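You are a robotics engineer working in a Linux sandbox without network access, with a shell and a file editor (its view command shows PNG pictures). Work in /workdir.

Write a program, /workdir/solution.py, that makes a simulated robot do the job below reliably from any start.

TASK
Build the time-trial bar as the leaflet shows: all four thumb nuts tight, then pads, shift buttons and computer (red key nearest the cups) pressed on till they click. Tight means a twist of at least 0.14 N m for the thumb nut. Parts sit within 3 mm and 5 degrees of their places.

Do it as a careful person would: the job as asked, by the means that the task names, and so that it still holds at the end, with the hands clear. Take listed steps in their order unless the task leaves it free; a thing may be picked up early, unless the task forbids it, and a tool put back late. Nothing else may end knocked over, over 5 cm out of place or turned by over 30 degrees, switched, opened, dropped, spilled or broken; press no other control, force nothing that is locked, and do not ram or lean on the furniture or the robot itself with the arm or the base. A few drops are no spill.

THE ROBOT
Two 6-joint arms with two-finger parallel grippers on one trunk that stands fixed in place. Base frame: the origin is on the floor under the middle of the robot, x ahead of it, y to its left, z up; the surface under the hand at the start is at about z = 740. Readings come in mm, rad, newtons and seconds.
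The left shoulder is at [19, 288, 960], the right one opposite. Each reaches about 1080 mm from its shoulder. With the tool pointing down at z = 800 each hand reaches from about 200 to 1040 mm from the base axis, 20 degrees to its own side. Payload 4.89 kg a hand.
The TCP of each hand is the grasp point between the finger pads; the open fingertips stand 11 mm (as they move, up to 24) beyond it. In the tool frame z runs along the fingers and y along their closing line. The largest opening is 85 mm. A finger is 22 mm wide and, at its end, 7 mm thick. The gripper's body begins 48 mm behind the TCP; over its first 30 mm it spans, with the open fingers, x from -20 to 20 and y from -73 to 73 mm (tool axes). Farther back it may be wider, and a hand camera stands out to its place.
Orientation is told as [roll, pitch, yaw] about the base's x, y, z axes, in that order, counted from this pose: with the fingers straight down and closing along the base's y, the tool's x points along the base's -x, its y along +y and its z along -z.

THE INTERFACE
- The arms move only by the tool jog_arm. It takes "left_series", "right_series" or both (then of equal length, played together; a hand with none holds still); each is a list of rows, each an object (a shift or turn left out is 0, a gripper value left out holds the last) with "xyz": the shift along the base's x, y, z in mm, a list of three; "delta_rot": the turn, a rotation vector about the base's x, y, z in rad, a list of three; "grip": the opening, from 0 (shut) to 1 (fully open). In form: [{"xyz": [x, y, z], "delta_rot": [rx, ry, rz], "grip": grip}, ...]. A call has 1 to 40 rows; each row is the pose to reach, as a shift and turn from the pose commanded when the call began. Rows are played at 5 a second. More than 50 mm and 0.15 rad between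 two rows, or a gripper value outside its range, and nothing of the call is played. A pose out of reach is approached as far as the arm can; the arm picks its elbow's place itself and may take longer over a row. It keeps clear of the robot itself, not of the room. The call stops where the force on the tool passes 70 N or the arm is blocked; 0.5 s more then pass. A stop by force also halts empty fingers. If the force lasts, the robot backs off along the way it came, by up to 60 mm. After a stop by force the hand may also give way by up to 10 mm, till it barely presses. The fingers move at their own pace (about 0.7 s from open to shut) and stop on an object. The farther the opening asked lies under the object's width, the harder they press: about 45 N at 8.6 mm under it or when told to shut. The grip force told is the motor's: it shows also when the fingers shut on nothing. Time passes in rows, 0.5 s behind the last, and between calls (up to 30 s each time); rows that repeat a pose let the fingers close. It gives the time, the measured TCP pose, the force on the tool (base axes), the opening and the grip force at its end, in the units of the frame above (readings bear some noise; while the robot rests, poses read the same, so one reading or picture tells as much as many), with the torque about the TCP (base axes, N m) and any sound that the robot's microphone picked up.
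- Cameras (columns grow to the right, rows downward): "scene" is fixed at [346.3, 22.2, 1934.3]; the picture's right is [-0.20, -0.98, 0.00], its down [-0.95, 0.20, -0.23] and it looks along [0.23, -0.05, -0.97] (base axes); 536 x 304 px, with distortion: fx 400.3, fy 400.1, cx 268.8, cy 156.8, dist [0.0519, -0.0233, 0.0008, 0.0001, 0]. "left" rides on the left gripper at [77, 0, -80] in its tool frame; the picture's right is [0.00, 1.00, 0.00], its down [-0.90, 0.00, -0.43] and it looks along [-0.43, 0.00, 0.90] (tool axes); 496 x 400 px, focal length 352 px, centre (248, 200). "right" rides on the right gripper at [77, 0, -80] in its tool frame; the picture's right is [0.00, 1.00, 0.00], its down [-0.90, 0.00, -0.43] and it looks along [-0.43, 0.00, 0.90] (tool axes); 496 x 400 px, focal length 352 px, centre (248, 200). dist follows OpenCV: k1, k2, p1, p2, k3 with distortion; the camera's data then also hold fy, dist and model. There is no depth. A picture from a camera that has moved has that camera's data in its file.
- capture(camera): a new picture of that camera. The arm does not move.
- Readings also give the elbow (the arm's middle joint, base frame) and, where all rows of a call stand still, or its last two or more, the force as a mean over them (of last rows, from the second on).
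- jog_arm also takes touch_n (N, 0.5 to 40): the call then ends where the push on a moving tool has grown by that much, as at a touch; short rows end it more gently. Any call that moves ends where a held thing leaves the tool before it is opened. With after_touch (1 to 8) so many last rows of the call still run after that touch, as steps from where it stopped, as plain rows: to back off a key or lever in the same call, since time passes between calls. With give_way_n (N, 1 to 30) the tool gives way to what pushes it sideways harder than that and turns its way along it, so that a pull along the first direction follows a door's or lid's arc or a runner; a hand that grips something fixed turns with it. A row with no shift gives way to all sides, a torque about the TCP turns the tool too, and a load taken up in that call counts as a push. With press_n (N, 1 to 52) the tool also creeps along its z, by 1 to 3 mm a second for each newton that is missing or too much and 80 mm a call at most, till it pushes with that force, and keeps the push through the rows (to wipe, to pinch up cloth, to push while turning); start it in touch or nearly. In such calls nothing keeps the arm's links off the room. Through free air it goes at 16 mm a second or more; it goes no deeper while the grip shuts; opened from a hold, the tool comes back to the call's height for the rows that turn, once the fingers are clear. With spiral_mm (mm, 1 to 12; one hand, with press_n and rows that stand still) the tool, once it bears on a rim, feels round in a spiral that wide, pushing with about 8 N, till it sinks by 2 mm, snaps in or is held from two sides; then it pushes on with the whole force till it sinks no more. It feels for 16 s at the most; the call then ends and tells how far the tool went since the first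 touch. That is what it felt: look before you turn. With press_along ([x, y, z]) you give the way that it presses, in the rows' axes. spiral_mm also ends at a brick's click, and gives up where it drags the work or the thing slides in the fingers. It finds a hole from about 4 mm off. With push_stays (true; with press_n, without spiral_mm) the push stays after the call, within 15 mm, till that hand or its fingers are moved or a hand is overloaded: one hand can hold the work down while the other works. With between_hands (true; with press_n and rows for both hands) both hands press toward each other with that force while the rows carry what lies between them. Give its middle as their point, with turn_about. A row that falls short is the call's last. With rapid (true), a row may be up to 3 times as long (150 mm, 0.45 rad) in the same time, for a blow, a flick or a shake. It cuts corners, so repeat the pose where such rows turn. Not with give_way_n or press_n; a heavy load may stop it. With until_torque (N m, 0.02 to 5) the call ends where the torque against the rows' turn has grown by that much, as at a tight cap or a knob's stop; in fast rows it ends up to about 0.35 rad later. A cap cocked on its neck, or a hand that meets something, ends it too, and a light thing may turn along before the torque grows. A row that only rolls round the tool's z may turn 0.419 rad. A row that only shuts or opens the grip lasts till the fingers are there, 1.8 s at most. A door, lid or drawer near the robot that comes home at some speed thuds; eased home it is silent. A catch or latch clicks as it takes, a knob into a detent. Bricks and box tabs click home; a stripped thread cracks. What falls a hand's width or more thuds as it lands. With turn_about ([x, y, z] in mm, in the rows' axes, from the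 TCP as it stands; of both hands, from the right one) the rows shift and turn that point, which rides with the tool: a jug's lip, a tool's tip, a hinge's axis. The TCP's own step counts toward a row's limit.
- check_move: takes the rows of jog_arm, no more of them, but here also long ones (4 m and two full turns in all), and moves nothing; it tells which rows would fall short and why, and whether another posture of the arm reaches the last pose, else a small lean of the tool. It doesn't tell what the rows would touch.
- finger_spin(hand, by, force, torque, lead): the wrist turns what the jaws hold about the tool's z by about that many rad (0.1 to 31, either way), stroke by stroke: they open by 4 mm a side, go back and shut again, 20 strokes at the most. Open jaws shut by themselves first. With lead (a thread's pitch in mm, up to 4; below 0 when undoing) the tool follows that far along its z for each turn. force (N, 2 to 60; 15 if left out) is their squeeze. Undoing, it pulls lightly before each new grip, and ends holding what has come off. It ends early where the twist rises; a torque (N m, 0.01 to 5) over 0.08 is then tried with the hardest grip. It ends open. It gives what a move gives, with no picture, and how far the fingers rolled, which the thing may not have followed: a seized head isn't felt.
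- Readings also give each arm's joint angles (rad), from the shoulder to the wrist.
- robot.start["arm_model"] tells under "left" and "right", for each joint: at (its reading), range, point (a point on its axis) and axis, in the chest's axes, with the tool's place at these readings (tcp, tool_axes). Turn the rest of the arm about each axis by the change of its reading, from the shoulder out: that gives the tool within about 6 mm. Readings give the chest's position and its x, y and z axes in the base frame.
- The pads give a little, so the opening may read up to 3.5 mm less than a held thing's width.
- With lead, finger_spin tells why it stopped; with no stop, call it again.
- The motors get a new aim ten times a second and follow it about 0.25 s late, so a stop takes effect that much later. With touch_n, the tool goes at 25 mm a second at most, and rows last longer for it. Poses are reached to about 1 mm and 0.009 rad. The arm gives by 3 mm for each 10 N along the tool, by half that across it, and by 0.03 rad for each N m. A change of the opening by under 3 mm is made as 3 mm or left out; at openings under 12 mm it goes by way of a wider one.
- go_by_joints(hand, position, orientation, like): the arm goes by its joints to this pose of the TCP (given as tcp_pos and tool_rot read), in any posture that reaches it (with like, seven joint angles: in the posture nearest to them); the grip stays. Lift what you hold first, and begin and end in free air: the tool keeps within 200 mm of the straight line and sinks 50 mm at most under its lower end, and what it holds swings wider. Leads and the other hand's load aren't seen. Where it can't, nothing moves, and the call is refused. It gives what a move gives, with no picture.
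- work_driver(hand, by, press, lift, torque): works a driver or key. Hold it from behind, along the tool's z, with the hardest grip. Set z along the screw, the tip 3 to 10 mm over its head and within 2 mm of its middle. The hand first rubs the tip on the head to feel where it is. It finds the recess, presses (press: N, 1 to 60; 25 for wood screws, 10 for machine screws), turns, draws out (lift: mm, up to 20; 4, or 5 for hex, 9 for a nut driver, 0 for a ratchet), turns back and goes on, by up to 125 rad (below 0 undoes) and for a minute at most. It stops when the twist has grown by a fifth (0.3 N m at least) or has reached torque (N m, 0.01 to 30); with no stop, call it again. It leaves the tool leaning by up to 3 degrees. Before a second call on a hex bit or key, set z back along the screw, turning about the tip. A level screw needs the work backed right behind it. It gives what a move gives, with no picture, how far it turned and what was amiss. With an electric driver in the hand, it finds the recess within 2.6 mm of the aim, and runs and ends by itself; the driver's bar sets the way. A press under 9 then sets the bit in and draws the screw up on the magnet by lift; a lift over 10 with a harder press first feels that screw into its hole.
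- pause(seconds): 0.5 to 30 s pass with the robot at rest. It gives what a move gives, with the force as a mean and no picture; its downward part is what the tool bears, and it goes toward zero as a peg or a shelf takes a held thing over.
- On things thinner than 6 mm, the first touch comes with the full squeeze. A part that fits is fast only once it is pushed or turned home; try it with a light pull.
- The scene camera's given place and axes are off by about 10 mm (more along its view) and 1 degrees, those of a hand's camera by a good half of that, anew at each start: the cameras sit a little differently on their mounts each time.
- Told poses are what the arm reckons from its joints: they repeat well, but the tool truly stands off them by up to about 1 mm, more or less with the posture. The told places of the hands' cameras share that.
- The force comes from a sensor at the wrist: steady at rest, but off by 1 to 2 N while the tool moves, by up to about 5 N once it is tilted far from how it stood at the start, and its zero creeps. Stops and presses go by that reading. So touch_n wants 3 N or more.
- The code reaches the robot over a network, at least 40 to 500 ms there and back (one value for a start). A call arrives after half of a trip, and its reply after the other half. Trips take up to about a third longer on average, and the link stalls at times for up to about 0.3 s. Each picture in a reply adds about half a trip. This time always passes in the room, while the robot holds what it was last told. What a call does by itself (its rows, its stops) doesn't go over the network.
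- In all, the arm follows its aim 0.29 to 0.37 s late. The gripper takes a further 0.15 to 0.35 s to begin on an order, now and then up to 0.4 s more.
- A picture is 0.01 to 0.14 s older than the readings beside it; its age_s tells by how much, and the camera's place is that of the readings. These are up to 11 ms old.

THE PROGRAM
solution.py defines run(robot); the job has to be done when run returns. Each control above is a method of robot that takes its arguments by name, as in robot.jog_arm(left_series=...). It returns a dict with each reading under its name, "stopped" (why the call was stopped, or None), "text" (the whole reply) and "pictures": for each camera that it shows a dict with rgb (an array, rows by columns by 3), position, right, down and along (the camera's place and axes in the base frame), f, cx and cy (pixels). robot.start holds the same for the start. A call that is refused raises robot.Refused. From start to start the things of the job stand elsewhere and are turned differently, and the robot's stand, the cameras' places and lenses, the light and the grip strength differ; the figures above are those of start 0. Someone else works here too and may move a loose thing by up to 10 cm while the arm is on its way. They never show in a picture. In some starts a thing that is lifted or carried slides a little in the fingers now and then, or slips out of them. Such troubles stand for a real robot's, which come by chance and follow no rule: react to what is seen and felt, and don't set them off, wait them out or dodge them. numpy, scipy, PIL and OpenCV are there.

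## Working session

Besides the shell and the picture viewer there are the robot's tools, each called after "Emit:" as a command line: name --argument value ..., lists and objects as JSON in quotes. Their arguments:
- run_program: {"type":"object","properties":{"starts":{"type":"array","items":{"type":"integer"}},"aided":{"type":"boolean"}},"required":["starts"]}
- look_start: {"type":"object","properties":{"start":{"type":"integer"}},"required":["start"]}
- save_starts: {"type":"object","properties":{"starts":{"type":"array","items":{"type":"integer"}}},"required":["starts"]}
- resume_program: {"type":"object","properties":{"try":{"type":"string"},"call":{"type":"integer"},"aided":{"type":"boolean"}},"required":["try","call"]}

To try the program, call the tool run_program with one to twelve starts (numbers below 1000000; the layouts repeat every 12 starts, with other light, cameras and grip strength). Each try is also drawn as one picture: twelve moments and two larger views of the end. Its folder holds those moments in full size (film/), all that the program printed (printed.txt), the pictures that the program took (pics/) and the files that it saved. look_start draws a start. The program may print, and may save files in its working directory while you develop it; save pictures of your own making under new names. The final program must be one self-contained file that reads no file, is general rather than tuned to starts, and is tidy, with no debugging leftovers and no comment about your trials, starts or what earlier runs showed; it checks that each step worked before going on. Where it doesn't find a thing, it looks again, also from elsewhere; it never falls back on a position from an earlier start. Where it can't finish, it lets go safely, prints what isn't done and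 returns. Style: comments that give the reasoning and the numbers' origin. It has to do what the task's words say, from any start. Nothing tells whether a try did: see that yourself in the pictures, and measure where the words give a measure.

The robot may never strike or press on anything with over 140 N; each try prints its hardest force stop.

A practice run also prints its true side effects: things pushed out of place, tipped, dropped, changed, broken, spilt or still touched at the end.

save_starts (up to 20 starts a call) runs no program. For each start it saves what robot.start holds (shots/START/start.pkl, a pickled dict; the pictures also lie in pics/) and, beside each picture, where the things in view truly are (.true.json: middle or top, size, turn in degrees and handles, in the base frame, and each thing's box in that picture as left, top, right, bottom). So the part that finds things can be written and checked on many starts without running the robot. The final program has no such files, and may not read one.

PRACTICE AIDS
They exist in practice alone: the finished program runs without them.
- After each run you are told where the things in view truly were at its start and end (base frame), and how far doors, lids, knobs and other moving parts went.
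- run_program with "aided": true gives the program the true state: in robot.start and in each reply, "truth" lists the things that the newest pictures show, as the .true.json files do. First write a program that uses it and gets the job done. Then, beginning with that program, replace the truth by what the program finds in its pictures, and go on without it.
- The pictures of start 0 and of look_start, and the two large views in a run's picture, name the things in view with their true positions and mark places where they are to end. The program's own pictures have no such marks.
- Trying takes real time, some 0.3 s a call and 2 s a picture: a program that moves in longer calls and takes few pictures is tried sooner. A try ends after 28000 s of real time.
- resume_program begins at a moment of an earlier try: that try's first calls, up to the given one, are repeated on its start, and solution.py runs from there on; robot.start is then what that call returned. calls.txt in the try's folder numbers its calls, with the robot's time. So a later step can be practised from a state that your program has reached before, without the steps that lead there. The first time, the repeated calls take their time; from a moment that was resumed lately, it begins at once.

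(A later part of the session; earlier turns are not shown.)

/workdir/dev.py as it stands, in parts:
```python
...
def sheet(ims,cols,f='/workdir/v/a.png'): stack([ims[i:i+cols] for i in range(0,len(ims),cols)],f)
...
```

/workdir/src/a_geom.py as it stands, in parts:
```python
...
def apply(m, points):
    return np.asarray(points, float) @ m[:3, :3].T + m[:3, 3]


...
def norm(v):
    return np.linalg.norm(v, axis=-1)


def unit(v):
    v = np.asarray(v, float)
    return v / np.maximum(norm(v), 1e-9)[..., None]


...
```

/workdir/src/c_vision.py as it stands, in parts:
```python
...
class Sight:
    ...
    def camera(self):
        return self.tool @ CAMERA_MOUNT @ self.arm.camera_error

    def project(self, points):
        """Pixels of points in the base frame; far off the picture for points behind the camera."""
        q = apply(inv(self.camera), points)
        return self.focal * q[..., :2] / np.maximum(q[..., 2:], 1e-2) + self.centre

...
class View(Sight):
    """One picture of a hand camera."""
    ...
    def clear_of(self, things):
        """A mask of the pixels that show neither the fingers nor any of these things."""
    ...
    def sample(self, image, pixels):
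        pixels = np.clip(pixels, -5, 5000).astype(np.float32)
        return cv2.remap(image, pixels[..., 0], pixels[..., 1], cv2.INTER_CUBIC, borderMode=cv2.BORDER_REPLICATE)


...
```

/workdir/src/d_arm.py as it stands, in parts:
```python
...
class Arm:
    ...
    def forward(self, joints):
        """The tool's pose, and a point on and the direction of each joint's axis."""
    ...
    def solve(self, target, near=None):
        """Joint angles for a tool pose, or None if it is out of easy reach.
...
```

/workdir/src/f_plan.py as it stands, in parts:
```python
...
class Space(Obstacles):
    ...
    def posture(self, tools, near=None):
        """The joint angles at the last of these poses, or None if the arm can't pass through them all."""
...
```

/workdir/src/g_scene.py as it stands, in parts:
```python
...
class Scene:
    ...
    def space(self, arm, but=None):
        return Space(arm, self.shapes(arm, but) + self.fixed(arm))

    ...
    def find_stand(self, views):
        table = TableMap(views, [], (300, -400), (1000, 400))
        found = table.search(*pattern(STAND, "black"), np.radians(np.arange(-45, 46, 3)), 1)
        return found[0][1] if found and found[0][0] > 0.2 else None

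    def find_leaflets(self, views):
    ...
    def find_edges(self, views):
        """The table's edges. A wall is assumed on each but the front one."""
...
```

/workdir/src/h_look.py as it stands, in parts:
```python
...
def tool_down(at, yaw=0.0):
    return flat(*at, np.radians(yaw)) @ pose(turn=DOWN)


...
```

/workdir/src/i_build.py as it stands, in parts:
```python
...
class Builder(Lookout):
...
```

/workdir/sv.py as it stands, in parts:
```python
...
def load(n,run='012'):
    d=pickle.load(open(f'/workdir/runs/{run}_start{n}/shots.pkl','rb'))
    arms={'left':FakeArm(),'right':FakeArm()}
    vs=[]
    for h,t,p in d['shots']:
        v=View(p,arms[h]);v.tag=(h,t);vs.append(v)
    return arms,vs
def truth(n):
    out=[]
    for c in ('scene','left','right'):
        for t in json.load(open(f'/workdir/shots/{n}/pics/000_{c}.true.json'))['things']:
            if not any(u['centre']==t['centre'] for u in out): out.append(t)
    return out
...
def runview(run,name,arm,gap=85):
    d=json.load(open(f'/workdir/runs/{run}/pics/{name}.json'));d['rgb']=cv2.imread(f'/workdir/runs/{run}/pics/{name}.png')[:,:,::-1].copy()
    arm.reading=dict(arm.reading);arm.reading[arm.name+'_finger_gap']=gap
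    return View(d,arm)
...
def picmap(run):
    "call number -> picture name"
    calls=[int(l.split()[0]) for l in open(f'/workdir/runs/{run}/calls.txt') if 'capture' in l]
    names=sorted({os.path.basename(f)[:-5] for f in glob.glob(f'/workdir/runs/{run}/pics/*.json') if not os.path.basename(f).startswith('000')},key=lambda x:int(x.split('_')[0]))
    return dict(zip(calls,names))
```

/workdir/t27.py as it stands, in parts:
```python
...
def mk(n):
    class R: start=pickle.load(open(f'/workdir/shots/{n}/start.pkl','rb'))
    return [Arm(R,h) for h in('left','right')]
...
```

```bash
cd /workdir && cat dev.py solution.py lg.sh sv.py t29.py t32.py t27.py; cat resume.txt; ls runs
```

```text
import pickle,time,glob,os
for _f in sorted(glob.glob('/workdir/src/*.py')): exec(compile(open(_f).read(),_f,'exec'))
np.set_printoptions(precision=2,suppress=True,linewidth=160)
rad=np.radians;deg=np.degrees
def fmt(T): return f"{T[:3,3].round(2)} {deg(Rotation.from_matrix(T[:3,:3]).as_euler('xyz')).round(2)}"
def overlay(v,items,sc=2,crop=False,g=.7,flip=True):
    im=cv2.resize((255*(v.rgb[:,:,::-1]/255.)**g).astype(np.uint8),None,fx=sc,fy=sc,interpolation=cv2.INTER_CUBIC);al=[]
    for sh,T in items:
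        idx,_=sh.edges_seen(apply(inv(T),v.camera[:3,3]));uv=(v.project(apply(T,sh.points[idx]))+.5)*sc-.5;al.append(uv)
        for a in uv:
            if abs(a).max()<1e4: cv2.circle(im,(int(a[0]*8),int(a[1]*8)),6,(0,255,0),-1,cv2.LINE_AA,3)
    if crop:
        uv=np.vstack(al);lo=np.maximum(uv.min(0)-30,0).astype(int);hi=(uv.max(0)+30).astype(int);im=im[lo[1]:hi[1],lo[0]:hi[0]]
    return np.ascontiguousarray(im[::-1,::-1]) if flip else im
def stack(rows,f='/workdir/v/a.png'):
    R=[]
    for r in rows:
        H=max(i.shape[0] for i in r);R.append(np.hstack([cv2.copyMakeBorder(i,0,H-i.shape[0],0,4,0) for i in r]))
    W=max(i.shape[1] for i in R);cv2.imwrite(f,np.vstack([cv2.copyMakeBorder(i,0,4,0,W-i.shape[1],0) for i in R]))
def sheet(ims,cols,f='/workdir/v/a.png'): stack([ims[i:i+cols] for i in range(0,len(ims),cols)],f)
def truth_pose(t):
    kind={'tall red riser':'red riser','short silver riser':'silver riser','blue bridge':'bridge','bar extension':'extension','white arm cup':'cup','thumb nut':'thumb nut','grey arm pad':'pad','orange shift button':'shift button','bike computer':'computer'}.get(t['name'])
    if kind is None: return None,None
    T=flat(*t['centre'][:2],740,rad(t['yaw']+90))@pose(({'bridge':-33,'extension':-62}.get(kind,0),0,0))
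    return kind,T
def toolat(x,y,z,yaw=0,pitch=0): return pose((x,y,z),Rotation.from_euler('xyz',(0,-pitch,yaw)).as_matrix()@DOWN)
class FakeArm:
    def __init__(s): s.gap=85;s.camera_error=np.eye(4)

KIND={k.name:k for k in KINDS}
SHAPES={k.name:k.shape for k in KINDS}

_T0=time.time();_R=[None]
class Rec:
    def __init__(s,r): s.r=r;s.start=r.start;s.n=0;s.Refused=r.Refused;s.t=0;_R[0]=s
    def __getattr__(s,k):
        def f(**kw):
            s.n+=1;o=getattr(s.r,k)(**kw);s.t=o.get('time',s.t);return o
        return f
def _f(x):
    if isinstance(x,np.ndarray) and x.shape==(4,4): return fmt(x)
    if isinstance(x,(float,np.floating)): return f'{x:.2f}'
    if isinstance(x,Hold): return f'hold{np.round(x.centre).tolist()}'
    if isinstance(x,tuple): return ' '.join(map(_f,x))
    return str(x)[:110]
def note(*a):
    line=(f'[{_R[0].n} {_R[0].t:.0f}s] ' if _R[0] else '')+' '.join(map(_f,a))
    if _R[0]: open('log.txt','a').write(line+'\n')
    else: print(line)
def keep(view,items,tag):
    if _R[0]: cv2.imwrite(f'k{_R[0].n:04d}_{tag}.jpg',overlay(view,items,sc=1.5))
def state(b):
    sc=b.scene
    return dict(model=b.arms[0].robot.start['arm_model'],chest={k:b.arms[0].robot.start[k] for k in('chest position','chest axes')},lens=[a.lens for a in b.arms],stand=[a.stand for a in b.arms],err=[a.camera_error for a in b.arms],bias=[a.tcp_bias for a in b.arms],
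      parts=[(p.pose,None if p.seat is None else [i for i,s in enumerate(p.kind.seats) if s is p.seat][0],p.last) for p in sc.parts],leaflets=[T for _,T in sc.leaflets],walls=[b.corners for b,_ in sc.walls],clutter=[b.corners for b,_ in sc.clutter],low=sc.low,high=sc.high,
      parked={a.name:[s.corners for s in bd.solids] for a,(bd,_) in sc.parked.items()},busy=b.busy and b.busy.name)
def checkpoint(b):
    if _R[0]: pickle.dump(state(b),open(f'cp{_R[0].n}.pkl','wb'))
def restore(b,s):
    sc=b.scene;I=np.eye(4)
    for a,S,e in zip(b.arms,s['stand'],s['err']): a.stand=S;a.camera_error=e
    for a,e in zip(b.arms,s.get('bias',())): a.tcp_bias=e;a.aim=a.tool
    for p,(T,i,last) in zip(sc.parts,s['parts']): p.pose=T;p.seat=None if i is None else p.kind.seats[i];p.last=last
    sc.leaflets=[(LEAFLET,T) for T in s['leaflets']];sc.walls=[(Body([c]),I) for c in s['walls']];sc.clutter=[(Body([c]),I) for c in s['clutter']];sc.low=s['low'];sc.high=s['high']
    for a in b.arms:
        if a.name in s.get('parked',{}): sc.parked[a]=(Body(s['parked'][a.name]),I)
        if s.get('busy')==a.name: b.busy=a
def resumed(robot,f):
    s=pickle.load(open(f,'rb'));r=Rec(robot);r.start=dict(robot.start);r.start['arm_model']=s['model'];r.start.update(s['chest']);r.start['pictures']=dict(zip(('left','right'),s['lens']));r.n=int(f.split('cp')[-1][:-4])
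    return r,s
def main(robot):
    if 'left' in (robot.start.get('pictures') or {}) and 'scene' in robot.start['pictures']: return run(Rec(robot))
    r,s=resumed(robot,'/workdir/'+open('/workdir/resume.txt').read().strip())
    def survey(b): restore(b,s)
    Builder.survey=survey
    run(r)
import sys
sys.path.insert(0,'/workdir')
import dev
def run(robot):
    dev.main(robot)
#!/bin/bash
# compact view of a run's log
grep -E "TROUBLE|SLID|DROPPED|MOVED|drag|confirm|press|spin|felt|set aside|stand (l|r)" runs/$1/log.txt | sed 's/stopped in row [0-9]* ([a-z]* hand)://; s/; the commanded.*//; s/the twist at the wrist rose.*/TW/' | cut -c1-190
from dev import *
import json
def load(n,run='012'):
    d=pickle.load(open(f'/workdir/runs/{run}_start{n}/shots.pkl','rb'))
    arms={'left':FakeArm(),'right':FakeArm()}
    vs=[]
    for h,t,p in d['shots']:
        v=View(p,arms[h]);v.tag=(h,t);vs.append(v)
    return arms,vs
def truth(n):
    out=[]
    for c in ('scene','left','right'):
        for t in json.load(open(f'/workdir/shots/{n}/pics/000_{c}.true.json'))['things']:
            if not any(u['centre']==t['centre'] for u in out): out.append(t)
    return out
def silhouette(v,things):
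    m=np.zeros(v.rgb.shape[:2],np.uint8)
    for sh,T in things:
        for s in sh.solids:
            q=apply(inv(v.camera)@T,s.corners)
            if (q[:,2]>3).sum()<3: continue
            uv=v.focal*q[:,:2]/np.maximum(q[:,2:],3)+v.centre
            cv2.fillConvexPoly(m,cv2.convexHull(uv.round().astype(np.int32)),1)
    return m
def mosaic(vs,h=0,cell=2.,x0=150,x1=1250,y0=-950,y1=750):
    X,Y=np.meshgrid(np.arange(x1,x0,-cell),np.arange(y1,y0,-cell),indexing='ij');P=np.dstack([X,Y,np.full_like(X,740+h)])
    L=[]
    for v in vs:
        uv=v.project(P);m=cv2.dilate(silhouette(v,[v.fingers]),np.ones((9,9)))
        uvf=np.clip(uv,-5,5000).astype(np.float32)
        ok=cv2.remap(1-m,uvf[...,0],uvf[...,1],cv2.INTER_NEAREST)>0
        im=v.sample(v.rgb,uv).astype(np.float32);im[~ok]=np.nan;L.append(im)
    import warnings;warnings.simplefilter('ignore')
    return np.nan_to_num(np.nanmedian(L,0)).astype(np.uint8)[:,:,::-1].copy()
def runview(run,name,arm,gap=85):
    d=json.load(open(f'/workdir/runs/{run}/pics/{name}.json'));d['rgb']=cv2.imread(f'/workdir/runs/{run}/pics/{name}.png')[:,:,::-1].copy()
    arm.reading=dict(arm.reading);arm.reading[arm.name+'_finger_gap']=gap
    return View(d,arm)
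def runworld(run,cp):
    s=pickle.load(open(f'/workdir/runs/{run}/cp{cp}.pkl','rb'));n=int(run.split('start')[1])%12
    class R: start=pickle.load(open(f'/workdir/shots/{n}/start.pkl','rb'))
    R.start['arm_model']=s['model'];R.start.update(s['chest']);R.start['pictures']=dict(zip(('left','right'),s['lens']))
    b=Builder(R);restore(b,s);return b
def picmap(run):
    "call number -> picture name"
    calls=[int(l.split()[0]) for l in open(f'/workdir/runs/{run}/calls.txt') if 'capture' in l]
    names=sorted({os.path.basename(f)[:-5] for f in glob.glob(f'/workdir/runs/{run}/pics/*.json') if not os.path.basename(f).startswith('000')},key=lambda x:int(x.split('_')[0]))
    return dict(zip(calls,names))
# offline planning check on surveyed scenes
from t32 import *
for n in map(int,sys.argv[1:]):
    b=world(n);sc=b.scene;t0=time.time();print('==',n,flush=True);S=b.arms[0].stand
    import dev
    dev.note=lambda *a:None
    def take(p,g):
        print('   take',p.kind.name,(p.pose[:2,3]-S[:2,3]).round(),g.arm.name,np.round(g.hold.centre).tolist(),'tilt',round(180-deg(tilt_of(p.pose@inv(g.held)))),'room',round(float(g.room),1),len(g.way_out),end='') if g.room<5 or len(g.way_out)>1 or not g.hold.seats or tilt_of(g.held)<2.8 else None
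        b.carried=p,g;p.pose=None;p.held=True;return True
    def set_down(spots):
        p,g=b.carried;p.pose=b.spot_for(g.arm,p,spots,g.hold,g.held)@g.held;p.held=False;print(' -> aside',p.kind.name,(p.pose[:2,3]-S[:2,3]).round(),flush=True)
    def put_on(seat):
        p,g=b.carried;p.seat=seat;p.held=False;print(' .',end='',flush=True)
    def drag(p):
        pl=plan_drag(b.spaces(p),p.kind,p.pose);print('   drag',p.kind.name,pl and (pl[0].name,fmt(pl[2]),pl[3],pl[4]))
        if pl: p.pose=shifted(p.pose,pl[3])
        return pl is not None
    b.take,b.set_down,b.put_on,b.drag=take,set_down,put_on,drag;b.recover=lambda:None;b.survey=lambda:None
    try: b.build()
    except Trouble as e: print('FAIL',e)
    print('   t',round(time.time()-t0),flush=True)
from t27 import *
class R: pass
def world(n):
    R.start=pickle.load(open(f'/workdir/shots/{n}/start.pkl','rb'));b=Builder(R);s=pickle.load(open(f'v/scene{n}.pkl','rb'))
    s['parts']=[(T,None,None) for T in s['poses']];restore(b,s);return b
if __name__=='__main__':
  for n in (0,1,2,4,7,8,9,10,11):
    b=world(n);print('==',n,fmt(b.arms[0].stand),[(T[:2,3]-b.arms[0].stand[:2,3]).round() for _,T in b.scene.leaflets],len(b.scene.clutter))
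    for k in KINDS:
        for seat in k.seats:
            hold=k.holds[0];out=[]
            for arm in b.arms:
                r=[b.seat_turn(arm,k,seat,hold,inv(t)@flat(0,0,740)) for t,h,p in grasps(k,flat(0,0,740)) if h is hold and p==0]
                out.append([None if x is None else round(deg(x[0])) for x in r])
            if any(min([999 if x is None else x for x in o])>1 for o in out): print('  ',k.name,seat[:3,3],out)
from sv import *
import sys,gc
def mk(n):
    class R: start=pickle.load(open(f'/workdir/shots/{n}/start.pkl','rb'))
    return [Arm(R,h) for h in('left','right')]
if __name__=='__main__':
  for n in map(int,sys.argv[1:]):
    t0=time.time();A=mk(n);sc=Scene(A);d=pickle.load(open(f'runs/015_start{n}/shots.pkl','rb'));V=[]
    for h,t,p in d['shots']:
        v=View(p,A[h=='right']);v.tag=(h,t);V.append(v)
    S=sc.find_stand([v for v in V if v.tag[1]<7])
    for a in A:
        a.stand,m=fit(STAND,S,[v for v in V if v.arm is a and v.tag[1]<11],freedom=(30,30,1,.002,.002,.3),reaches=(20,14,10,6,4,3,2,1.5,1.5),calibrate=True)
    print('==',n);sc.find_leaflets(V);sc.find_edges(V);t1=time.time()
    sc.find_parts(V,.4);sc.missing() and sc.find_parts(V,.15);t2=time.time()
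    sc.find_clutter(V)
    TR=[truth_pose(t) for t in truth(n)]
    print('   unmatched truth',[(kk,U[:2,3]) for kk,U in TR if min([norm(p.pose[:2,3]-U[:2,3]) for p in sc.loose() if p.kind.name==kk]+[99])>4],'t',round(t1-t0),round(t2-t1),round(time.time()-t2))
    im=mosaic(V,h=8,cell=2.2,x0=200,x1=1200,y0=-950,y1=700)
    for b,_ in sc.clutter:
        c=b.corners;uv=np.c_[(700-c[:,1])/2.2,(1200-c[:,0])/2.2].astype(np.int32);h=c[:,2].max()-740
        cv2.polylines(im,[cv2.convexHull(uv)],True,(255,0,255) if h>45 else (0,255,0));cv2.putText(im,str(int(h)),tuple(uv.mean(0).astype(int)-[8,0]),0,.3,(0,255,255))
    cv2.imwrite(f'v/c{n}.png',im)
    pickle.dump(dict(stand=[a.stand for a in A],err=[a.camera_error for a in A],poses=[p.pose for p in sc.parts],leaflets=[T for _,T in sc.leaflets],walls=[b.corners for b,_ in sc.walls],clutter=[b.corners for b,_ in sc.clutter],low=sc.low,high=sc.high),open(f'v/scene{n}.pkl','wb'))
    del V,sc,d;gc.collect()
runs/016_start9/cp249.pkl
002_start1
003_start1
005_start1
006_start1
007_start1
008_start1
009_start1
010_start1
011_start1
012_start0
012_start1
012_start10
012_start11
012_start2
012_start3
012_start4
012_start5
012_start6
012_start7
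012_start8
012_start9
013_start1
013_start8
014_start0
014_start1
014_start10
014_start11
014_start2
014_start3
014_start4
014_start5
014_start6
014_start7
014_start8
014_start9
015_start0
015_start1
015_start10
015_start11
015_start2
015_start4
015_start6
015_start7
015_start8
015_start9
016_start9
017_start9
018_start9
019_start13
019_start16
019_start20
019_start22
```

```bash
cd /workdir && for s in 20 22; do echo == $s; cat runs/019_start$s/log.txt | cut -c1-200; cat runs/019_start$s/printed.txt | tail -20; tail -5 runs/019_start$s/calls.txt | cut -c1-200; ls runs/019_start$s; done; cat t35.py; cat t34.py
```

```text
== 20
[39 73s] stand right [600.22 -83.95 740.  ] [ 0.06  0.02 -0.01] [-4.85  5.23 -1.94] [-0.19 -0.26 -0.51] 0.88
[48 93s] stand left [600.36 -86.09 739.96] [-0.02  0.29  0.01] [-0.75 -1.07 -2.36] [ 0.33 -0.13  0.02] 0.89
Not done: the left arm finds no way to its resting place.
Traceback (most recent call last):
  File "solution.py", line 5, in run
    dev.main(robot)
    ~~~~~~~~^^^^^^^
  File "/workdir/dev.py", line 72, in main
    if 'left' in (robot.start.get('pictures') or {}) and 'scene' in robot.start['pictures']: return run(Rec(robot))
                                                                                                    ~~~^^^^^^^^^^^^
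  File "/workdir/src/i_build.py", line 490, in run
    builder.park(builder.busy)
    ~~~~~~~~~~~~^^^^^^^^^^^^^^
  File "/workdir/src/h_look.py", line 46, in park
    raise Trouble(f"the {arm.name} arm finds no way to its resting place")
dev.Trouble: the left arm finds no way to its resting place
44 85.8 s capture
45 89.3 s jog_arm
46 89.7 s capture
47 93.2 s jog_arm
48 93.6 s capture
calls.txt
film
film.png
log.txt
pics
printed.txt
solution.py
== 22
[39 67s] stand right [550.84 -85.2  739.84] [-0.02 -0.08  0.07] [-4.64 -2.22 12.34] [0.42 0.66 0.12] 0.79
[48 86s] stand left [550.16 -86.72 739.97] [-0.09  0.18  0.04] [-1.15  0.67  0.46] [0.13 0.01 0.37] 0.87
Not done: the left arm finds no way to its resting place.
Traceback (most recent call last):
  File "solution.py", line 5, in run
    dev.main(robot)
    ~~~~~~~~^^^^^^^
  File "/workdir/dev.py", line 72, in main
    if 'left' in (robot.start.get('pictures') or {}) and 'scene' in robot.start['pictures']: return run(Rec(robot))
                                                                                                    ~~~^^^^^^^^^^^^
  File "/workdir/src/i_build.py", line 490, in run
    builder.park(builder.busy)
    ~~~~~~~~~~~~^^^^^^^^^^^^^^
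  File "/workdir/src/h_look.py", line 46, in park
    raise Trouble(f"the {arm.name} arm finds no way to its resting place")
dev.Trouble: the left arm finds no way to its resting place
44 78.6 s capture
45 82.1 s jog_arm
46 82.3 s capture
47 85.6 s jog_arm
48 85.8 s capture
calls.txt
film
film.png
log.txt
pics
printed.txt
solution.py
from sv import *
d='runs/019_start13/'
ims=[cv2.imread(f) for f in sorted(glob.glob(d+'*slid.jpg'))]+[cv2.imread(f) for f in sorted(glob.glob(d+'k038*lineup.jpg'))[-1:]]+[cv2.imread(f) for f in sorted(glob.glob('runs/019_start16/*slid.jpg'))]
sheet([cv2.resize(i,None,fx=.8,fy=.8) for i in ims],2)
run='019_start22';pm=picmap(run)
class R: start=pickle.load(open('/workdir/shots/10/start.pkl','rb'))
b=Builder(R);V=[runview(run,n,b.arms[n.endswith('right')]) for n in pm.values()];sc=b.scene;S=sc.find_stand(V[:14])
for a in b.arms: a.stand=fit(STAND,S,[v for v in V if v.arm is a],freedom=(30,30,1,.002,.002,.3),reaches=(20,14,10,6,4,3,2,1.5,1.5),calibrate=True)[0]
sc.find_leaflets(V);sc.find_edges(V);print(sc.low,sc.high)
a=b.arms[0]
for y in (450,380,280,230,180):
    t=tool_down((300,y,1200));j=a.solve(t);print(y,j if j is None else (j.round(2),a.forward(j)[1][2:5].round()),sc.space(a).posture([t]) is not None)
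from t32 import *
b=world(1);sc=b.scene;S=b.arms[0].stand
p=min(sc.loose(KIND['thumb nut']),key=lambda p:norm(p.middle[:2]-S[:2,3]-(37,-85)));print(fmt(inv(S)@p.pose))
for q in sc.loose(KIND['bridge']): q.pose=None
sp=b.spaces(p);top=p.pose[:3,3]+(0,0,12);hand=Load(0)
for sgn,y0 in ((1,180),(-1,0)):
  for pitch in (35,40,45,50,55,60):
    row=[]
    for yaw in range(-20,21,5):
        axes=Rotation.from_euler("yz",(-rad(sgn*pitch),rad(y0+yaw))).as_matrix()@DOWN;t=pose(top-axes@(11*sgn,0,tip_reach(0)),axes)
        row.append(f"{sp[0].room([t],hand):5.1f}/{hand.over_table(t):3.0f}"+''.join('y' if s.posture([t]) is not None else ('-' if s.arm.solve(t) is None else 'c') for s in sp))
    print(sgn*pitch,*row)
```

View /workdir/runs/019_start22/film.png

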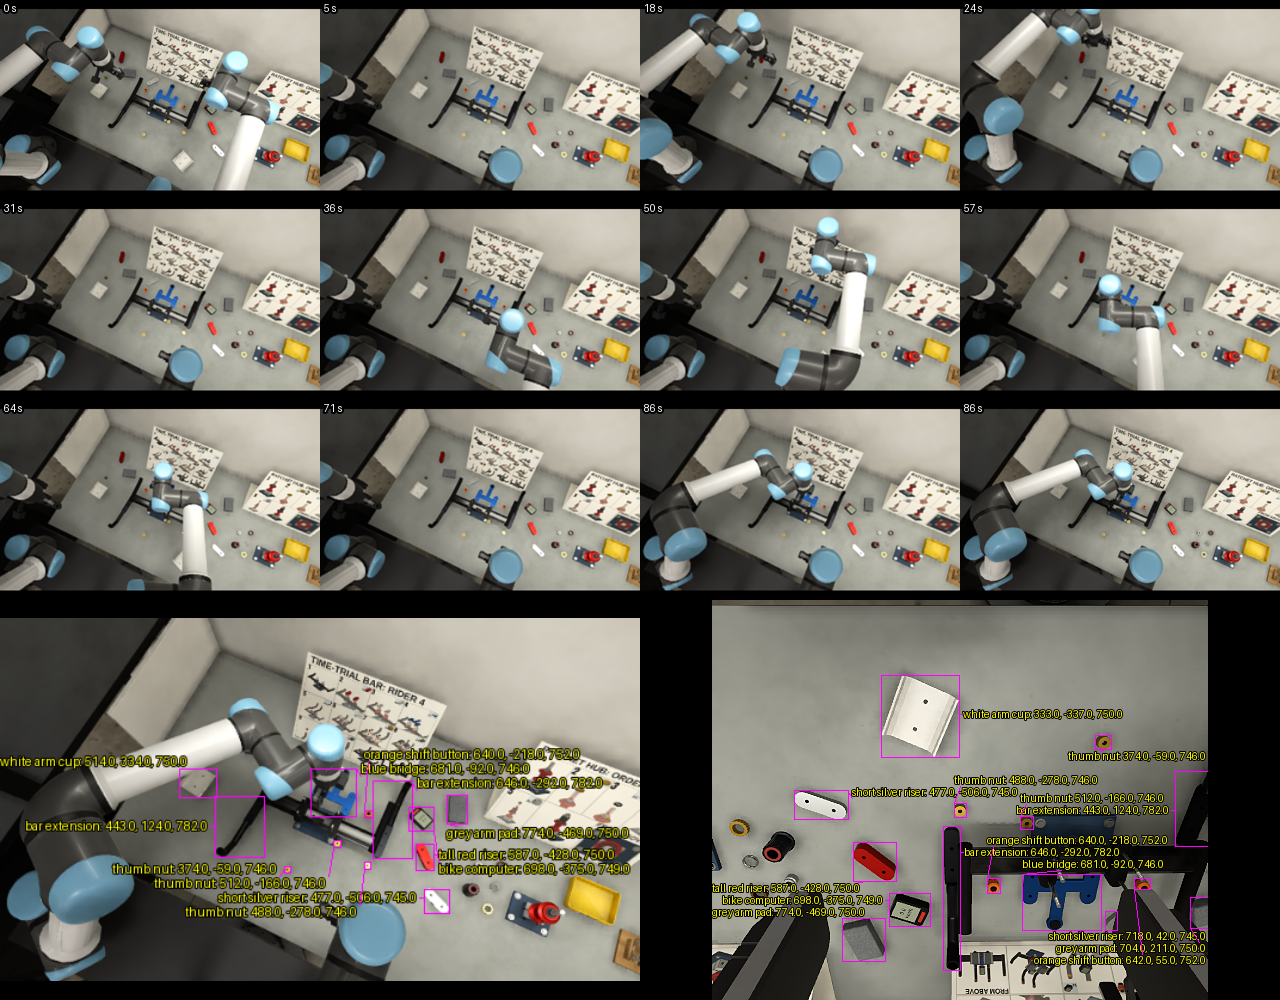

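```bash
cd /workdir && cat > t36.py <<'E'
from sv import *
run='019_start22';pm=picmap(run)
class R: start=pickle.load(open('/workdir/shots/10/start.pkl','rb'))
b=Builder(R);V=[runview(run,n,b.arms[n.endswith('right')]) for n in pm.values()];sc=b.scene;S=sc.find_stand(V[:14])
for a in b.arms: a.stand=fit(STAND,S,[v for v in V if v.arm is a],freedom=(30,30,1,.002,.002,.3),reaches=(20,14,10,6,4,3,2,1.5,1.5),calibrate=True)[0]
sc.find_leaflets(V);sc.find_edges(V);print(sc.low,sc.high)
a=b.arms[0]
for x in (300,360,420,500):
  for y in (450,380,330,280,230,180,100,0):
    t=tool_down((x,y,1200));j=a.solve(t);print(x,y,j if j is None else (a.forward(j)[1][2:5].round().tolist()),sc.space(a).posture([t]) is not None)
E
python t36.py
```

```text
[ 197.5 -950. ] [987.5 510. ]
300 450 [[-134.0, 244.0, 1295.0], [141.0, 481.0, 1442.0], [224.0, 385.0, 1442.0]] False
300 380 [[-175.0, 308.0, 1296.0], [157.0, 455.0, 1442.0], [209.0, 339.0, 1442.0]] False
300 330 [[-183.0, 366.0, 1305.0], [178.0, 436.0, 1442.0], [202.0, 311.0, 1442.0]] True
300 280 [[-169.0, 419.0, 1318.0], [203.0, 409.0, 1442.0], [200.0, 283.0, 1442.0]] True
300 230 [[-138.0, 457.0, 1334.0], [230.0, 375.0, 1442.0], [202.0, 252.0, 1442.0]] False
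300 180 [[-100.0, 476.0, 1350.0], [254.0, 335.0, 1442.0], [207.0, 217.0, 1442.0]] False
300 100 [[-34.0, 474.0, 1371.0], [287.0, 261.0, 1442.0], [217.0, 155.0, 1442.0]] False
300 0 [[39.0, 431.0, 1384.0], [317.0, 161.0, 1442.0], [228.0, 70.0, 1442.0]] True
360 450 [[-111.0, 305.0, 1332.0], [208.0, 504.0, 1442.0], [275.0, 397.0, 1442.0]] False
360 380 [[-132.0, 348.0, 1332.0], [225.0, 468.0, 1442.0], [265.0, 348.0, 1442.0]] False
360 330 [[-132.0, 384.0, 1338.0], [242.0, 441.0, 1442.0], [261.0, 315.0, 1442.0]] False
360 280 [[-117.0, 417.0, 1346.0], [263.0, 409.0, 1442.0], [260.0, 282.0, 1442.0]] True
360 230 [[-92.0, 440.0, 1356.0], [284.0, 373.0, 1442.0], [262.0, 248.0, 1442.0]] False
360 180 [[-60.0, 453.0, 1366.0], [305.0, 332.0, 1442.0], [265.0, 211.0, 1442.0]] False
360 100 [[-4.0, 448.0, 1379.0], [334.0, 260.0, 1442.0], [273.0, 149.0, 1442.0]] False
360 0 [[64.0, 408.0, 1385.0], [363.0, 162.0, 1442.0], [283.0, 64.0, 1442.0]] True
420 450 [[-69.0, 348.0, 1359.0], [274.0, 519.0, 1442.0], [331.0, 405.0, 1442.0]] False
420 380 [[-79.0, 375.0, 1359.0], [290.0, 476.0, 1442.0], [324.0, 353.0, 1442.0]] False
420 330 [[-76.0, 396.0, 1362.0], [305.0, 444.0, 1442.0], [321.0, 318.0, 1442.0]] False
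420 280 [[-63.0, 415.0, 1367.0], [322.0, 409.0, 1442.0], [320.0, 282.0, 1442.0]] True
420 230 [[-41.0, 428.0, 1373.0], [340.0, 370.0, 1442.0], [321.0, 245.0, 1442.0]] True
420 180 [[-14.0, 434.0, 1378.0], [358.0, 329.0, 1442.0], [324.0, 207.0, 1442.0]] True
420 100 [[34.0, 425.0, 1384.0], [384.0, 258.0, 1442.0], [330.0, 143.0, 1442.0]] True
420 0 [[96.0, 386.0, 1382.0], [412.0, 161.0, 1442.0], [338.0, 58.0, 1442.0]] True
500 450 [[0.0, 389.0, 1380.0], [360.0, 531.0, 1442.0], [407.0, 413.0, 1442.0]] False
500 380 [[-3.0, 399.0, 1380.0], [375.0, 482.0, 1442.0], [402.0, 358.0, 1442.0]] False
500 330 [[2.0, 407.0, 1381.0], [388.0, 446.0, 1442.0], [400.0, 320.0, 1442.0]] False
500 280 [[14.0, 414.0, 1383.0], [402.0, 408.0, 1442.0], [400.0, 281.0, 1442.0]] True
500 230 [[32.0, 417.0, 1384.0], [417.0, 368.0, 1442.0], [401.0, 242.0, 1442.0]] True
500 180 [[54.0, 414.0, 1385.0], [431.0, 326.0, 1442.0], [403.0, 203.0, 1442.0]] True
500 100 [[94.0, 399.0, 1383.0], [454.0, 255.0, 1442.0], [407.0, 137.0, 1442.0]] True
500 0 [[149.0, 359.0, 1371.0], [480.0, 160.0, 1442.0], [414.0, 51.0, 1442.0]] True
```

```bash
cd /workdir && ls shots runs/014_start3 runs/014_start5 runs/012_start3 runs/015_start6 | head -80; cat rect.py | head -40
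```

```text
runs/012_start3:
calls.txt
film
film.png
pics
printed.txt
shots.pkl
solution.py

runs/014_start3:
calls.txt
film
film.png
pics
printed.txt
solution.py

runs/014_start5:
calls.txt
film
film.png
pics
printed.txt
solution.py

runs/015_start6:
calls.txt
film
film.png
pics
printed.txt
shots.pkl
solution.py

shots:
0
1
10
11
12
13
17
2
29
3
4
5
6
7
8
9
from ba import *
X=np.load('cal005.npy')
def proj(i,P):
    R,c=cam(S[i],X);q=(P-c)@R;return q[...,:2]/q[...,2:]*352.2+[248,200]
def tri(obs):
    A=np.zeros((3,3));b=np.zeros(3)
    for i,uv in obs:
        R,c=cam(S[i],X);d=R@np.r_[(np.array(uv)-[248,200])/352.2,1];d/=np.linalg.norm(d);M=np.eye(3)-np.outer(d,d);A+=M;b+=M@c
    return np.linalg.solve(A,b)
def rect(i,o,ea,eb,ra,rb,s=4,g=.55,step=10):
    o,ea,eb=map(lambda v:np.array(v,float),(o,ea,eb))
    a=np.arange(ra[0],ra[1],1/s);b=np.arange(rb[1],rb[0],-1/s)
    P=o+a[None,:,None]*ea+b[:,None,None]*eb;uv=proj(i,P).astype(np.float32)
    im=cv2.remap((255*(S[i]['rgb'][:,:,::-1]/255.)**g).astype(np.uint8),uv[...,0],uv[...,1],cv2.INTER_CUBIC)
    ov=im.copy()
    for v in range(int(np.ceil(ra[0]/step))*step,int(ra[1]),step):
        x=int((v-ra[0])*s);cv2.line(ov,(x,0),(x,9999),(0,255,0),1)
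    for v in range(int(np.ceil(rb[0]/step))*step,int(rb[1]),step):
        y=int((rb[1]-v)*s);cv2.line(ov,(0,y),(9999,y),(0,255,0),1)
    im=cv2.addWeighted(im,.75,ov,.25,0)
    for v in range(int(np.ceil(ra[0]/step))*step,int(ra[1]),step): 
        if (v//step)%2==0: cv2.putText(im,str(v),(int((v-ra[0])*s)-8,10),0,.35,(0,0,255),1)
    for v in range(int(np.ceil(rb[0]/step))*step,int(rb[1]),step): cv2.putText(im,str(v),(0,int((rb[1]-v)*s)+3),0,.35,(0,0,255),1)
    return im
def stack(rows,f='v/a.png'):
    R=[]
    for r in rows:
        H=max(i.shape[0] for i in r);R.append(np.hstack([cv2.copyMakeBorder(i,0,H-i.shape[0],0,4,0) for i in r]))
    W=max(i.shape[1] for i in R);cv2.imwrite(f,np.vstack([cv2.copyMakeBorder(i,0,4,0,W-i.shape[1],0) for i in R]))
if __name__=='__main__':
    f=lambda i,x,y,cx,cy:(i,(495-(x-cx*496),399-(y-cy*400)))
    print(tri([f(18,121,211,0,0),f(19,629,252,1,0),f(20,1123,168,2,0)]))
    print(tri([f(18,365,210,0,0),f(19,850,250,1,0),f(20,1347,164,2,0)]))
    print(tri([f(18,134,134,0,0),f(19,630,164,1,0),f(20,1138,125,2,0)]))
    print(tri([f(18,350,133,0,0),f(19,849,162,1,0),f(20,1329,122,2,0)]))
    print('foot',tri([f(18,157,261,0,0),f(20,1144,252,2,0)]),tri([f(18,169,188,0,0),f(20,1160,203,2,0)]))
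    print('plate',tri([f(18,154,314,0,0),f(20,1136,353,2,0),f(21,1624,361,3,0)]),tri([f(18,334,313,0,0),f(20,1339,351,2,0),f(21,1842,360,3,0)]))
```

```bash
cd /workdir && cat > t37.py <<'E'
from t27 import *
ims=[]
for n in range(12):
    A=mk(n);run='015' if os.path.exists(f'runs/015_start{n}/shots.pkl') else '012'
    d=pickle.load(open(f'runs/{run}_start{n}/shots.pkl','rb'));V=[View(p,A[h=='right']) for h,t,p in d['shots']]
    T=truth(n)
    if n==0: print({t['name'] for t in T})
    sc=Scene(A);S=sc.find_stand(V[:14])
    if os.path.exists(f'v/scene{n}.pkl'):
        s=pickle.load(open(f'v/scene{n}.pkl','rb'));L=s['leaflets']
        for a,e in zip(A,s['err']): a.camera_error=e
    else:
        for a in A: a.stand=S
        sc.find_leaflets(V);L=[T for _,T in sc.leaflets]
    L=min(L,key=lambda T:abs(T[1,3]-S[1,3]));print(n,run,fmt(inv(S)@L),flush=True)
    u,w=np.meshgrid(np.arange(215,-215,-.9),np.arange(310,0,-.9))
    P=apply(L,np.dstack([w*.497,u,w*.868]).reshape(-1,3));best=np.zeros(len(P));out=np.zeros((len(P),3),np.uint8)
    nrm=L[:3,:3]@(-.868,0,.497)
    for v in V:
        uv=v.project(P);ok=v.sample(v.clear_of([]),uv.reshape(*u.shape,2)).ravel()>.9;ok&=np.all((uv>2)&(uv<v.size-3),1)
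        r=v.camera[:3,3]-P;q=ok*np.maximum(unit(r)@nrm,0)/norm(r)
        px=v.sample(v.rgb,uv.reshape(*u.shape,2)).reshape(-1,3);m=q>best;out[m]=px[m];best=np.maximum(best,q)
    im=out.reshape(*u.shape,3)[:,:,::-1].copy();cv2.putText(im,str(n),(5,20),0,.7,(0,0,255),2);ims.append(im)
sheet(ims,4)
E
python t37.py
```

```text
{'blue bridge', 'bar extension', 'grey arm pad', 'orange shift button', 'thumb nut', 'tall red riser', 'white arm cup', 'short silver riser'}
0 015 [242.39  40.59   2.51] [ 0.03 -0.04  0.56]
1 015 [247.7  -50.28   3.21] [ 0.12 -0.19  0.63]
2 015 [236.8   20.64   3.09] [-0.01 -0.04  1.6 ]
3 012 [239.39  -1.9   -3.11] [-0.12 -0.08 -0.1 ]
4 015 [244.62   3.13   2.1 ] [-0.13 -0.09  0.9 ]
5 012 [251.76 -37.89  -0.13] [-0.26 -0.07 -0.79]
6 015 [265.74   5.08  -1.09] [ 0.17  0.03 -0.67]
7 015 [236.16   0.04   2.69] [-0.05 -0.01 -0.06]
8 015 [246.28 -14.54   2.31] [ 0.09 -0.1  -1.01]
9 015 [239.61   3.76   2.24] [ 0.08 -0.05  0.2 ]
10 015 [240.9   -0.68   3.04] [ 0.02 -0.13  0.02]
11 015 [236.01  21.24   2.71] [-0.02 -0.09 -2.2 ]
```

View /workdir/v/a.png

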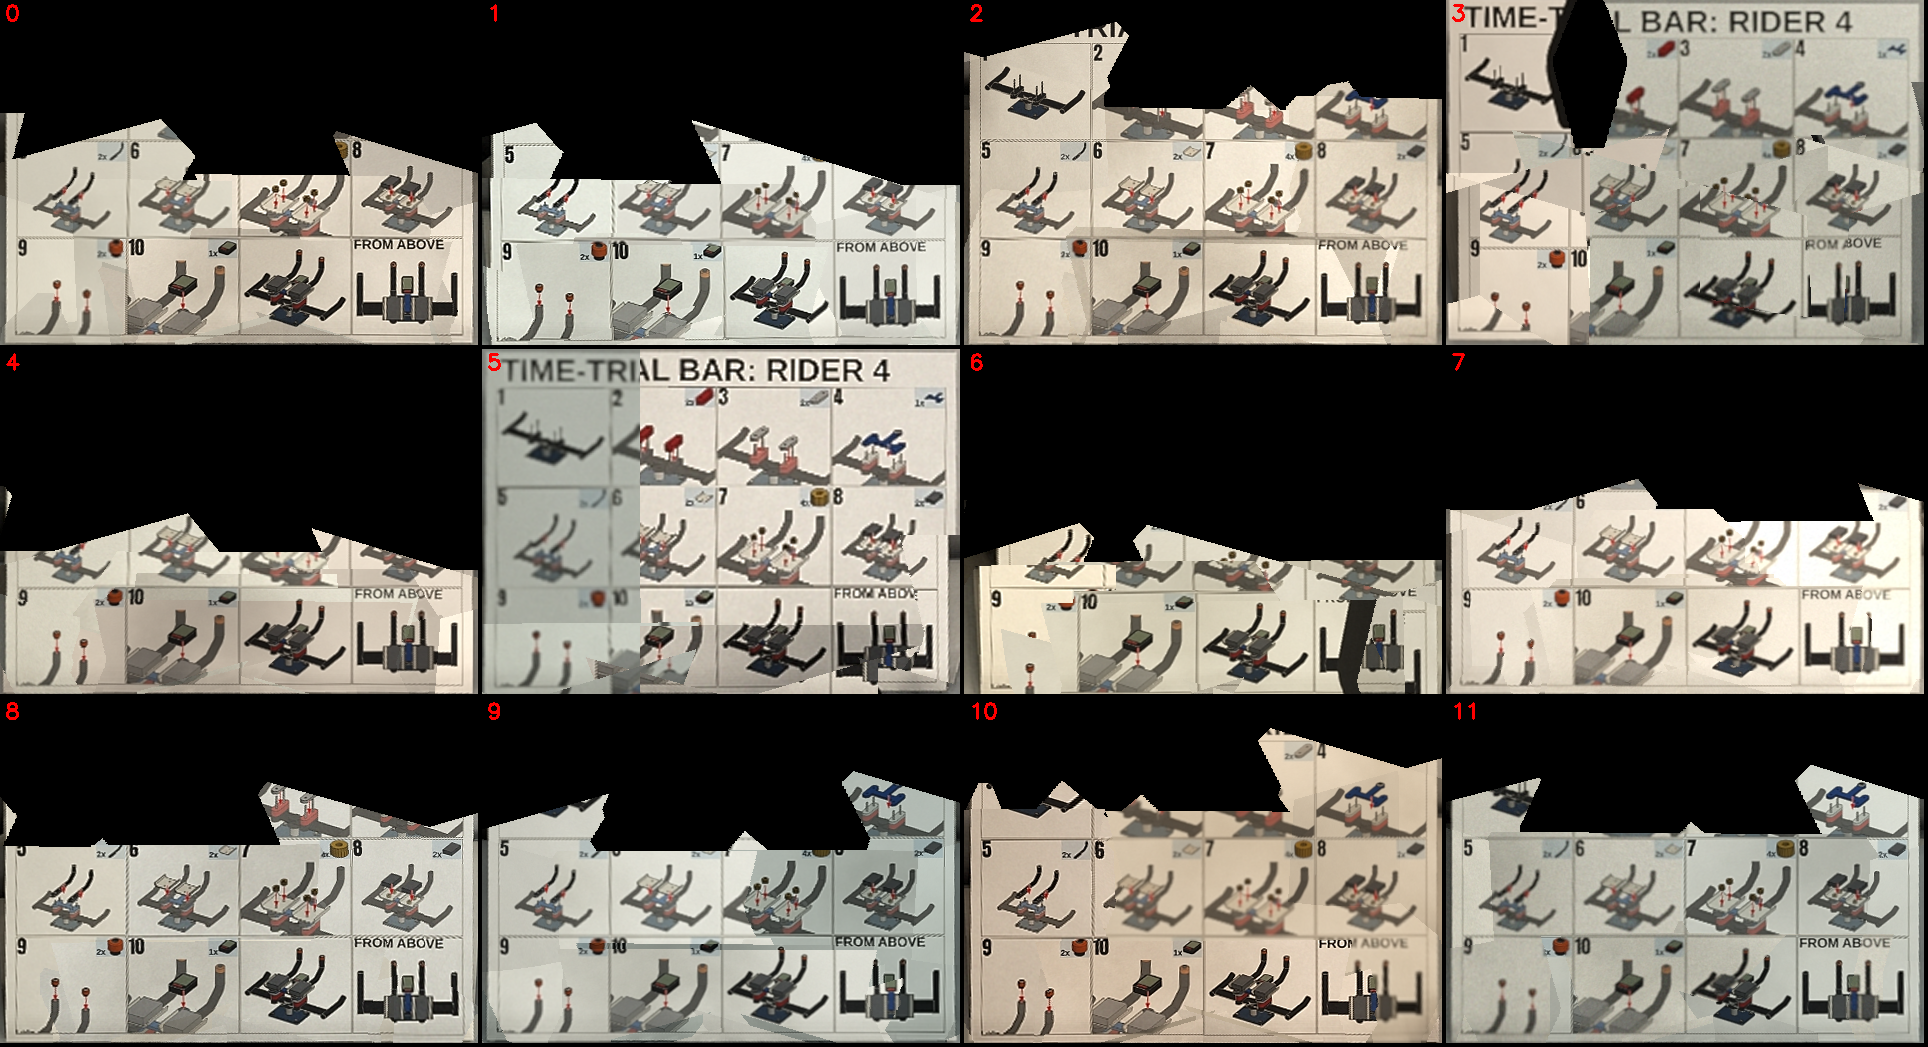

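```bash
cd /workdir && ./lg.sh 019_start13 | head -70; grep -B2 -A2 SLID runs/019_start16/log.txt | cut -c1-170
```

```text
[39 62s] stand right [650.17 -33.88 739.89] [ 0.09 -0.03 -0.06] [ 2.35 -5.35  6.29] [-0.39  0.13  0.15] 0.81
[48 80s] stand left [650.68 -35.18 739.88] [ 0.02  0.01 -0.04] [ -7.18   5.19 -13.92] [-0.15  0.09  0.23] 0.88
[60 120s]   confirm pad 0.85 [811.15 372.14 739.67] [-0.07 -0.01  1.41]
[62 122s]   confirm silver riser 0.66 [640.29 409.65 739.96] [ -0.01   0.03 106.96]
[62 122s] set aside thumb nut [ 687.36 -123.98  740.23] [-0.01  0.03  6.  ] 3 False
[62 122s] drag thumb nut [ 687.36 -123.98  740.23] [-0.01  0.03  6.  ] right [ 696.73 -123.98  780.15] [180. -45. 180.] [ 21.65 -12.5    0.  ]
[69 147s]   dragged [-1.09  0.51  3.04] [-0.    0.44  0.4 ] [-3.4  2.2  8.1] None
[71 150s]   TROUBLE the right arm fell short [ 737.42 -137.49  821.55] [ 179.83  -44.29 -179.71] 0.00 [-0.8 -0.3 -0.2]
[186 368s] set aside thumb nut [ 708.64 -136.5   739.65] [-0.    0.06  9.05] 3 True
[284 544s]   felt 6.25 [ 0.6 -0.5  1.3]  it sank and bears again, or is held from two sides
[285 610s]   spin 18.85 164.65 None 
[286 674s]   spin 15.71 162.15 None 
[287 699s]   spin 2.22 161.65 TW
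[311 740s]   felt 6.19 [1.2 0.2 1.6]  it sank and bears again, or is held from two sides
[312 804s]   spin 17.98 165.48 None 
[313 868s]   spin 15.71 164.48 None 
[314 902s]   spin 3.49 164.58 TW
[331 940s]   felt 5.50 [ 0.1 -1.1  1. ]  it sank and bears again, or is held from two sides
[332 1005s]   spin 18.68 165.51 None 
[333 1067s]   spin 15.71 162.91 None 
[334 1092s]   spin 2.22 162.71 TW
[336 1094s] set aside thumb nut [566.95 -94.08 739.93] [-0.    0.   11.83] 3 True
[371 1156s]   felt 4.85 [ 1.3 -0.7  0.6]  it sank and bears again, or is held from two sides
[372 1222s]   spin 17.98 165.07 None 
[373 1285s]   spin 15.71 163.87 None 
[374 1320s]   spin 3.51 163.47 TW
[392 1356s]   press 12 133.92 [-0.6  2.  12.5] 
[393 1358s]   press 20 133.82 [-1.3  2.7 20. ] 
[394 1360s]   press 28 133.72 [-3.2  3.8 28.1] 
[395 1362s]   press 36 132.72 [-6.1  7.1 36.7] snap
[417 1399s]   SLID 0.76 [10.52  0.28 -3.85] [  0.01 -12.43  -0.84]
[417 1399s]   TROUBLE the pad has slid too far in the fingers [650.2  -89.89 924.28] [-179.77    0.72  179.36] 53.90 [ 1.9 -0.7 -0.4]
[427 1424s]   MOVED pad 0.64 [-11.16   0.31  -0.34] [  0.06  -0.16 179.07]
[445 1454s]   SLID 0.00 [-0.52  0.4  -0.1 ] [ 0.07 -0.3  -0.22]
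[447 1460s]   press 12 135.26 [-1.   0.9 12.8] 
[448 1462s]   press 20 135.26 [-2.2  0.1 19.1] 
[449 1464s]   press 28 135.15 [-4.2 -2.1 27.4] 
[450 1466s]   press 36 134.26 [-5.4 -1.3 35.7] snap
[465 1494s]   TROUBLE the shift button is not in the fingers as it should be [787.89  82.06 775.61] [179.83  11.97 128.32] 36.70 [-1.  -0.9 -0.4]
[468 1499s]   MOVED shift button 1.00 [64.41  2.45 -0.32] [ 0.01 -0.   11.73]
[482 1527s]   felt 2.70 [ 0.  -0.8  1. ]  it sank and bears again, or is held from two sides
[483 1529s]   press 12 199.42 [-0.7 -0.3 11.1] 
[484 1531s]   press 20 198.62 [-5.3  1.1 19.9] snap
[504 1566s]   felt 1.21 [ 1.6 -1.   1.1]  it sank and bears again, or is held from two sides
[509 1573s]   MOVED computer 1.00 [10.8  -0.17  0.89] [   0.01    0.04 -179.8 ]
[524 1604s]   press 12 119.26 [ 1.6 -0.7 11.1] 
[525 1606s]   press 20 119.16 [ 1.3 -2.3 18.7] 
[526 1608s]   press 28 118.26 [-0.7 -4.3 26.8] snap
[395 1428s]   line up [-0.49 -0.42 19.07] [-0.41 -0.18  0.12] stand [-0.  0. -0.] [0. 0. 0.]
[398 1430s]   held 0.75 [-0.64 -0.05 -0.06] [0.01 0.23 0.01]
[398 1430s]   SLID 0.72 [ 0.29 -0.06  0.27] [-0.02  0.41  0.02]
[398 1430s]   line up [-0.14  0.24 -0.59] [ 0.29  0.27 -0.19] stand [-0.  0. -0.] [0. 0. 0.]
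[399 1434s]   lowered 2.01 [-2.2  1.   2.4] 
```

```bash
cd /workdir && grep -h -E "spin" runs/019_start13/log.txt | head -4; grep -n -i -E "twist|spin" runs/0{08,09,10,11}_start1/printed.txt | cut -c1-700 | head -12
```

```text
[285 610s]   spin 18.85 164.65 None 
[286 674s]   spin 15.71 162.15 None 
[287 699s]   spin 2.22 161.65 the twist at the wrist rose to the torque asked for 
[312 804s]   spin 17.98 165.48 None 
runs/009_start1/printed.txt:40:[51] spin: z [628.48 -85.32 930.3 ] F [ 1.5  0.  -0.7] M [0.   0.22 0.  ] gap 0.0 gf 42.0 {'time': '305.3', 'fingers rolled': '0.0', 'strokes': '0'}
runs/009_start1/printed.txt:66:[53] spin: z [628.39 -85.31 930.31] F [ 1.1 -0.3 -0.9] M [ 0.05  0.17 -0.01] gap 0.0 gf 42.8 {'time': '307.7', 'fingers rolled': '0.0', 'strokes': '0'}
runs/009_start1/printed.txt:92:[55] spin: z [628.39 -85.32 930.31] F [ 1.5  0.  -0.7] M [0.   0.22 0.  ] gap 0.0 gf 42.4 {'time': '310.1', 'fingers rolled': '0.0', 'strokes': '0'}
runs/009_start1/printed.txt:118:[57] spin: z [628.39 -85.31 930.31] F [ 1.6  0.  -0.5] M [ 0.    0.24 -0.02] gap 0.0 gf 42.2 {'time': '312.5', 'fingers rolled': '0.0', 'strokes': '0'}
runs/010_start1/printed.txt:11:[13] spin: z [628.82  17.82 904.85] F [-0.4 -0.7  0.3] M [ 0.1  -0.08  0.02] gap 29.3 gf 0.0 {'time': '370.1', 'fingers rolled': '18.85', 'strokes': '7'}
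runs/010_start1/printed.txt:14:[15] spin: z [627.88  17.78 902.59] F [ 0.5 -0.2 -0.2] M [0.05 0.05 0.04] gap 29.3 gf 0.0 {'time': '432.7', 'fingers rolled': '15.533', 'strokes': '6'}
runs/010_start1/printed.txt:17:[17] spin: z [627.9   17.77 902.98] F [ 0.  -0.8 -0.6] M [ 0.11 -0.01  0.04] gap 29.3 gf 0.0 {'time': '458.4', 'fingers rolled': '2.321', 'strokes': '3'}
runs/010_start1/printed.txt:18:the twist at the wrist rose to the torque asked for
runs/011_start1/printed.txt:10:[12] spin: z [672.7   17.95 906.87] F [ 0.5 -0.1 -0.3] M [0.   0.06 0.04] gap 29.3 gf 0.1 {'time': '544.4', 'fingers rolled': '18.675', 'strokes': '7'}
runs/011_start1/printed.txt:13:[13] spin: z [672.8   17.95 905.37] F [ 0.1 -0.5  0.7] M [0.07 0.   0.04] gap 29.3 gf 0.0 {'time': '608.8', 'fingers rolled': '15.708', 'strokes': '6'}
runs/011_start1/printed.txt:16:[14] spin: z [672.8   17.85 905.27] F [ 0.  -0.9  0.1] M [ 0.1  -0.01  0.  ] gap 29.3 gf 0.1 {'time': '634.0', 'fingers rolled': '2.234', 'strokes': '3'}
runs/011_start1/printed.txt:17:the twist at the wrist rose to the torque asked for
```

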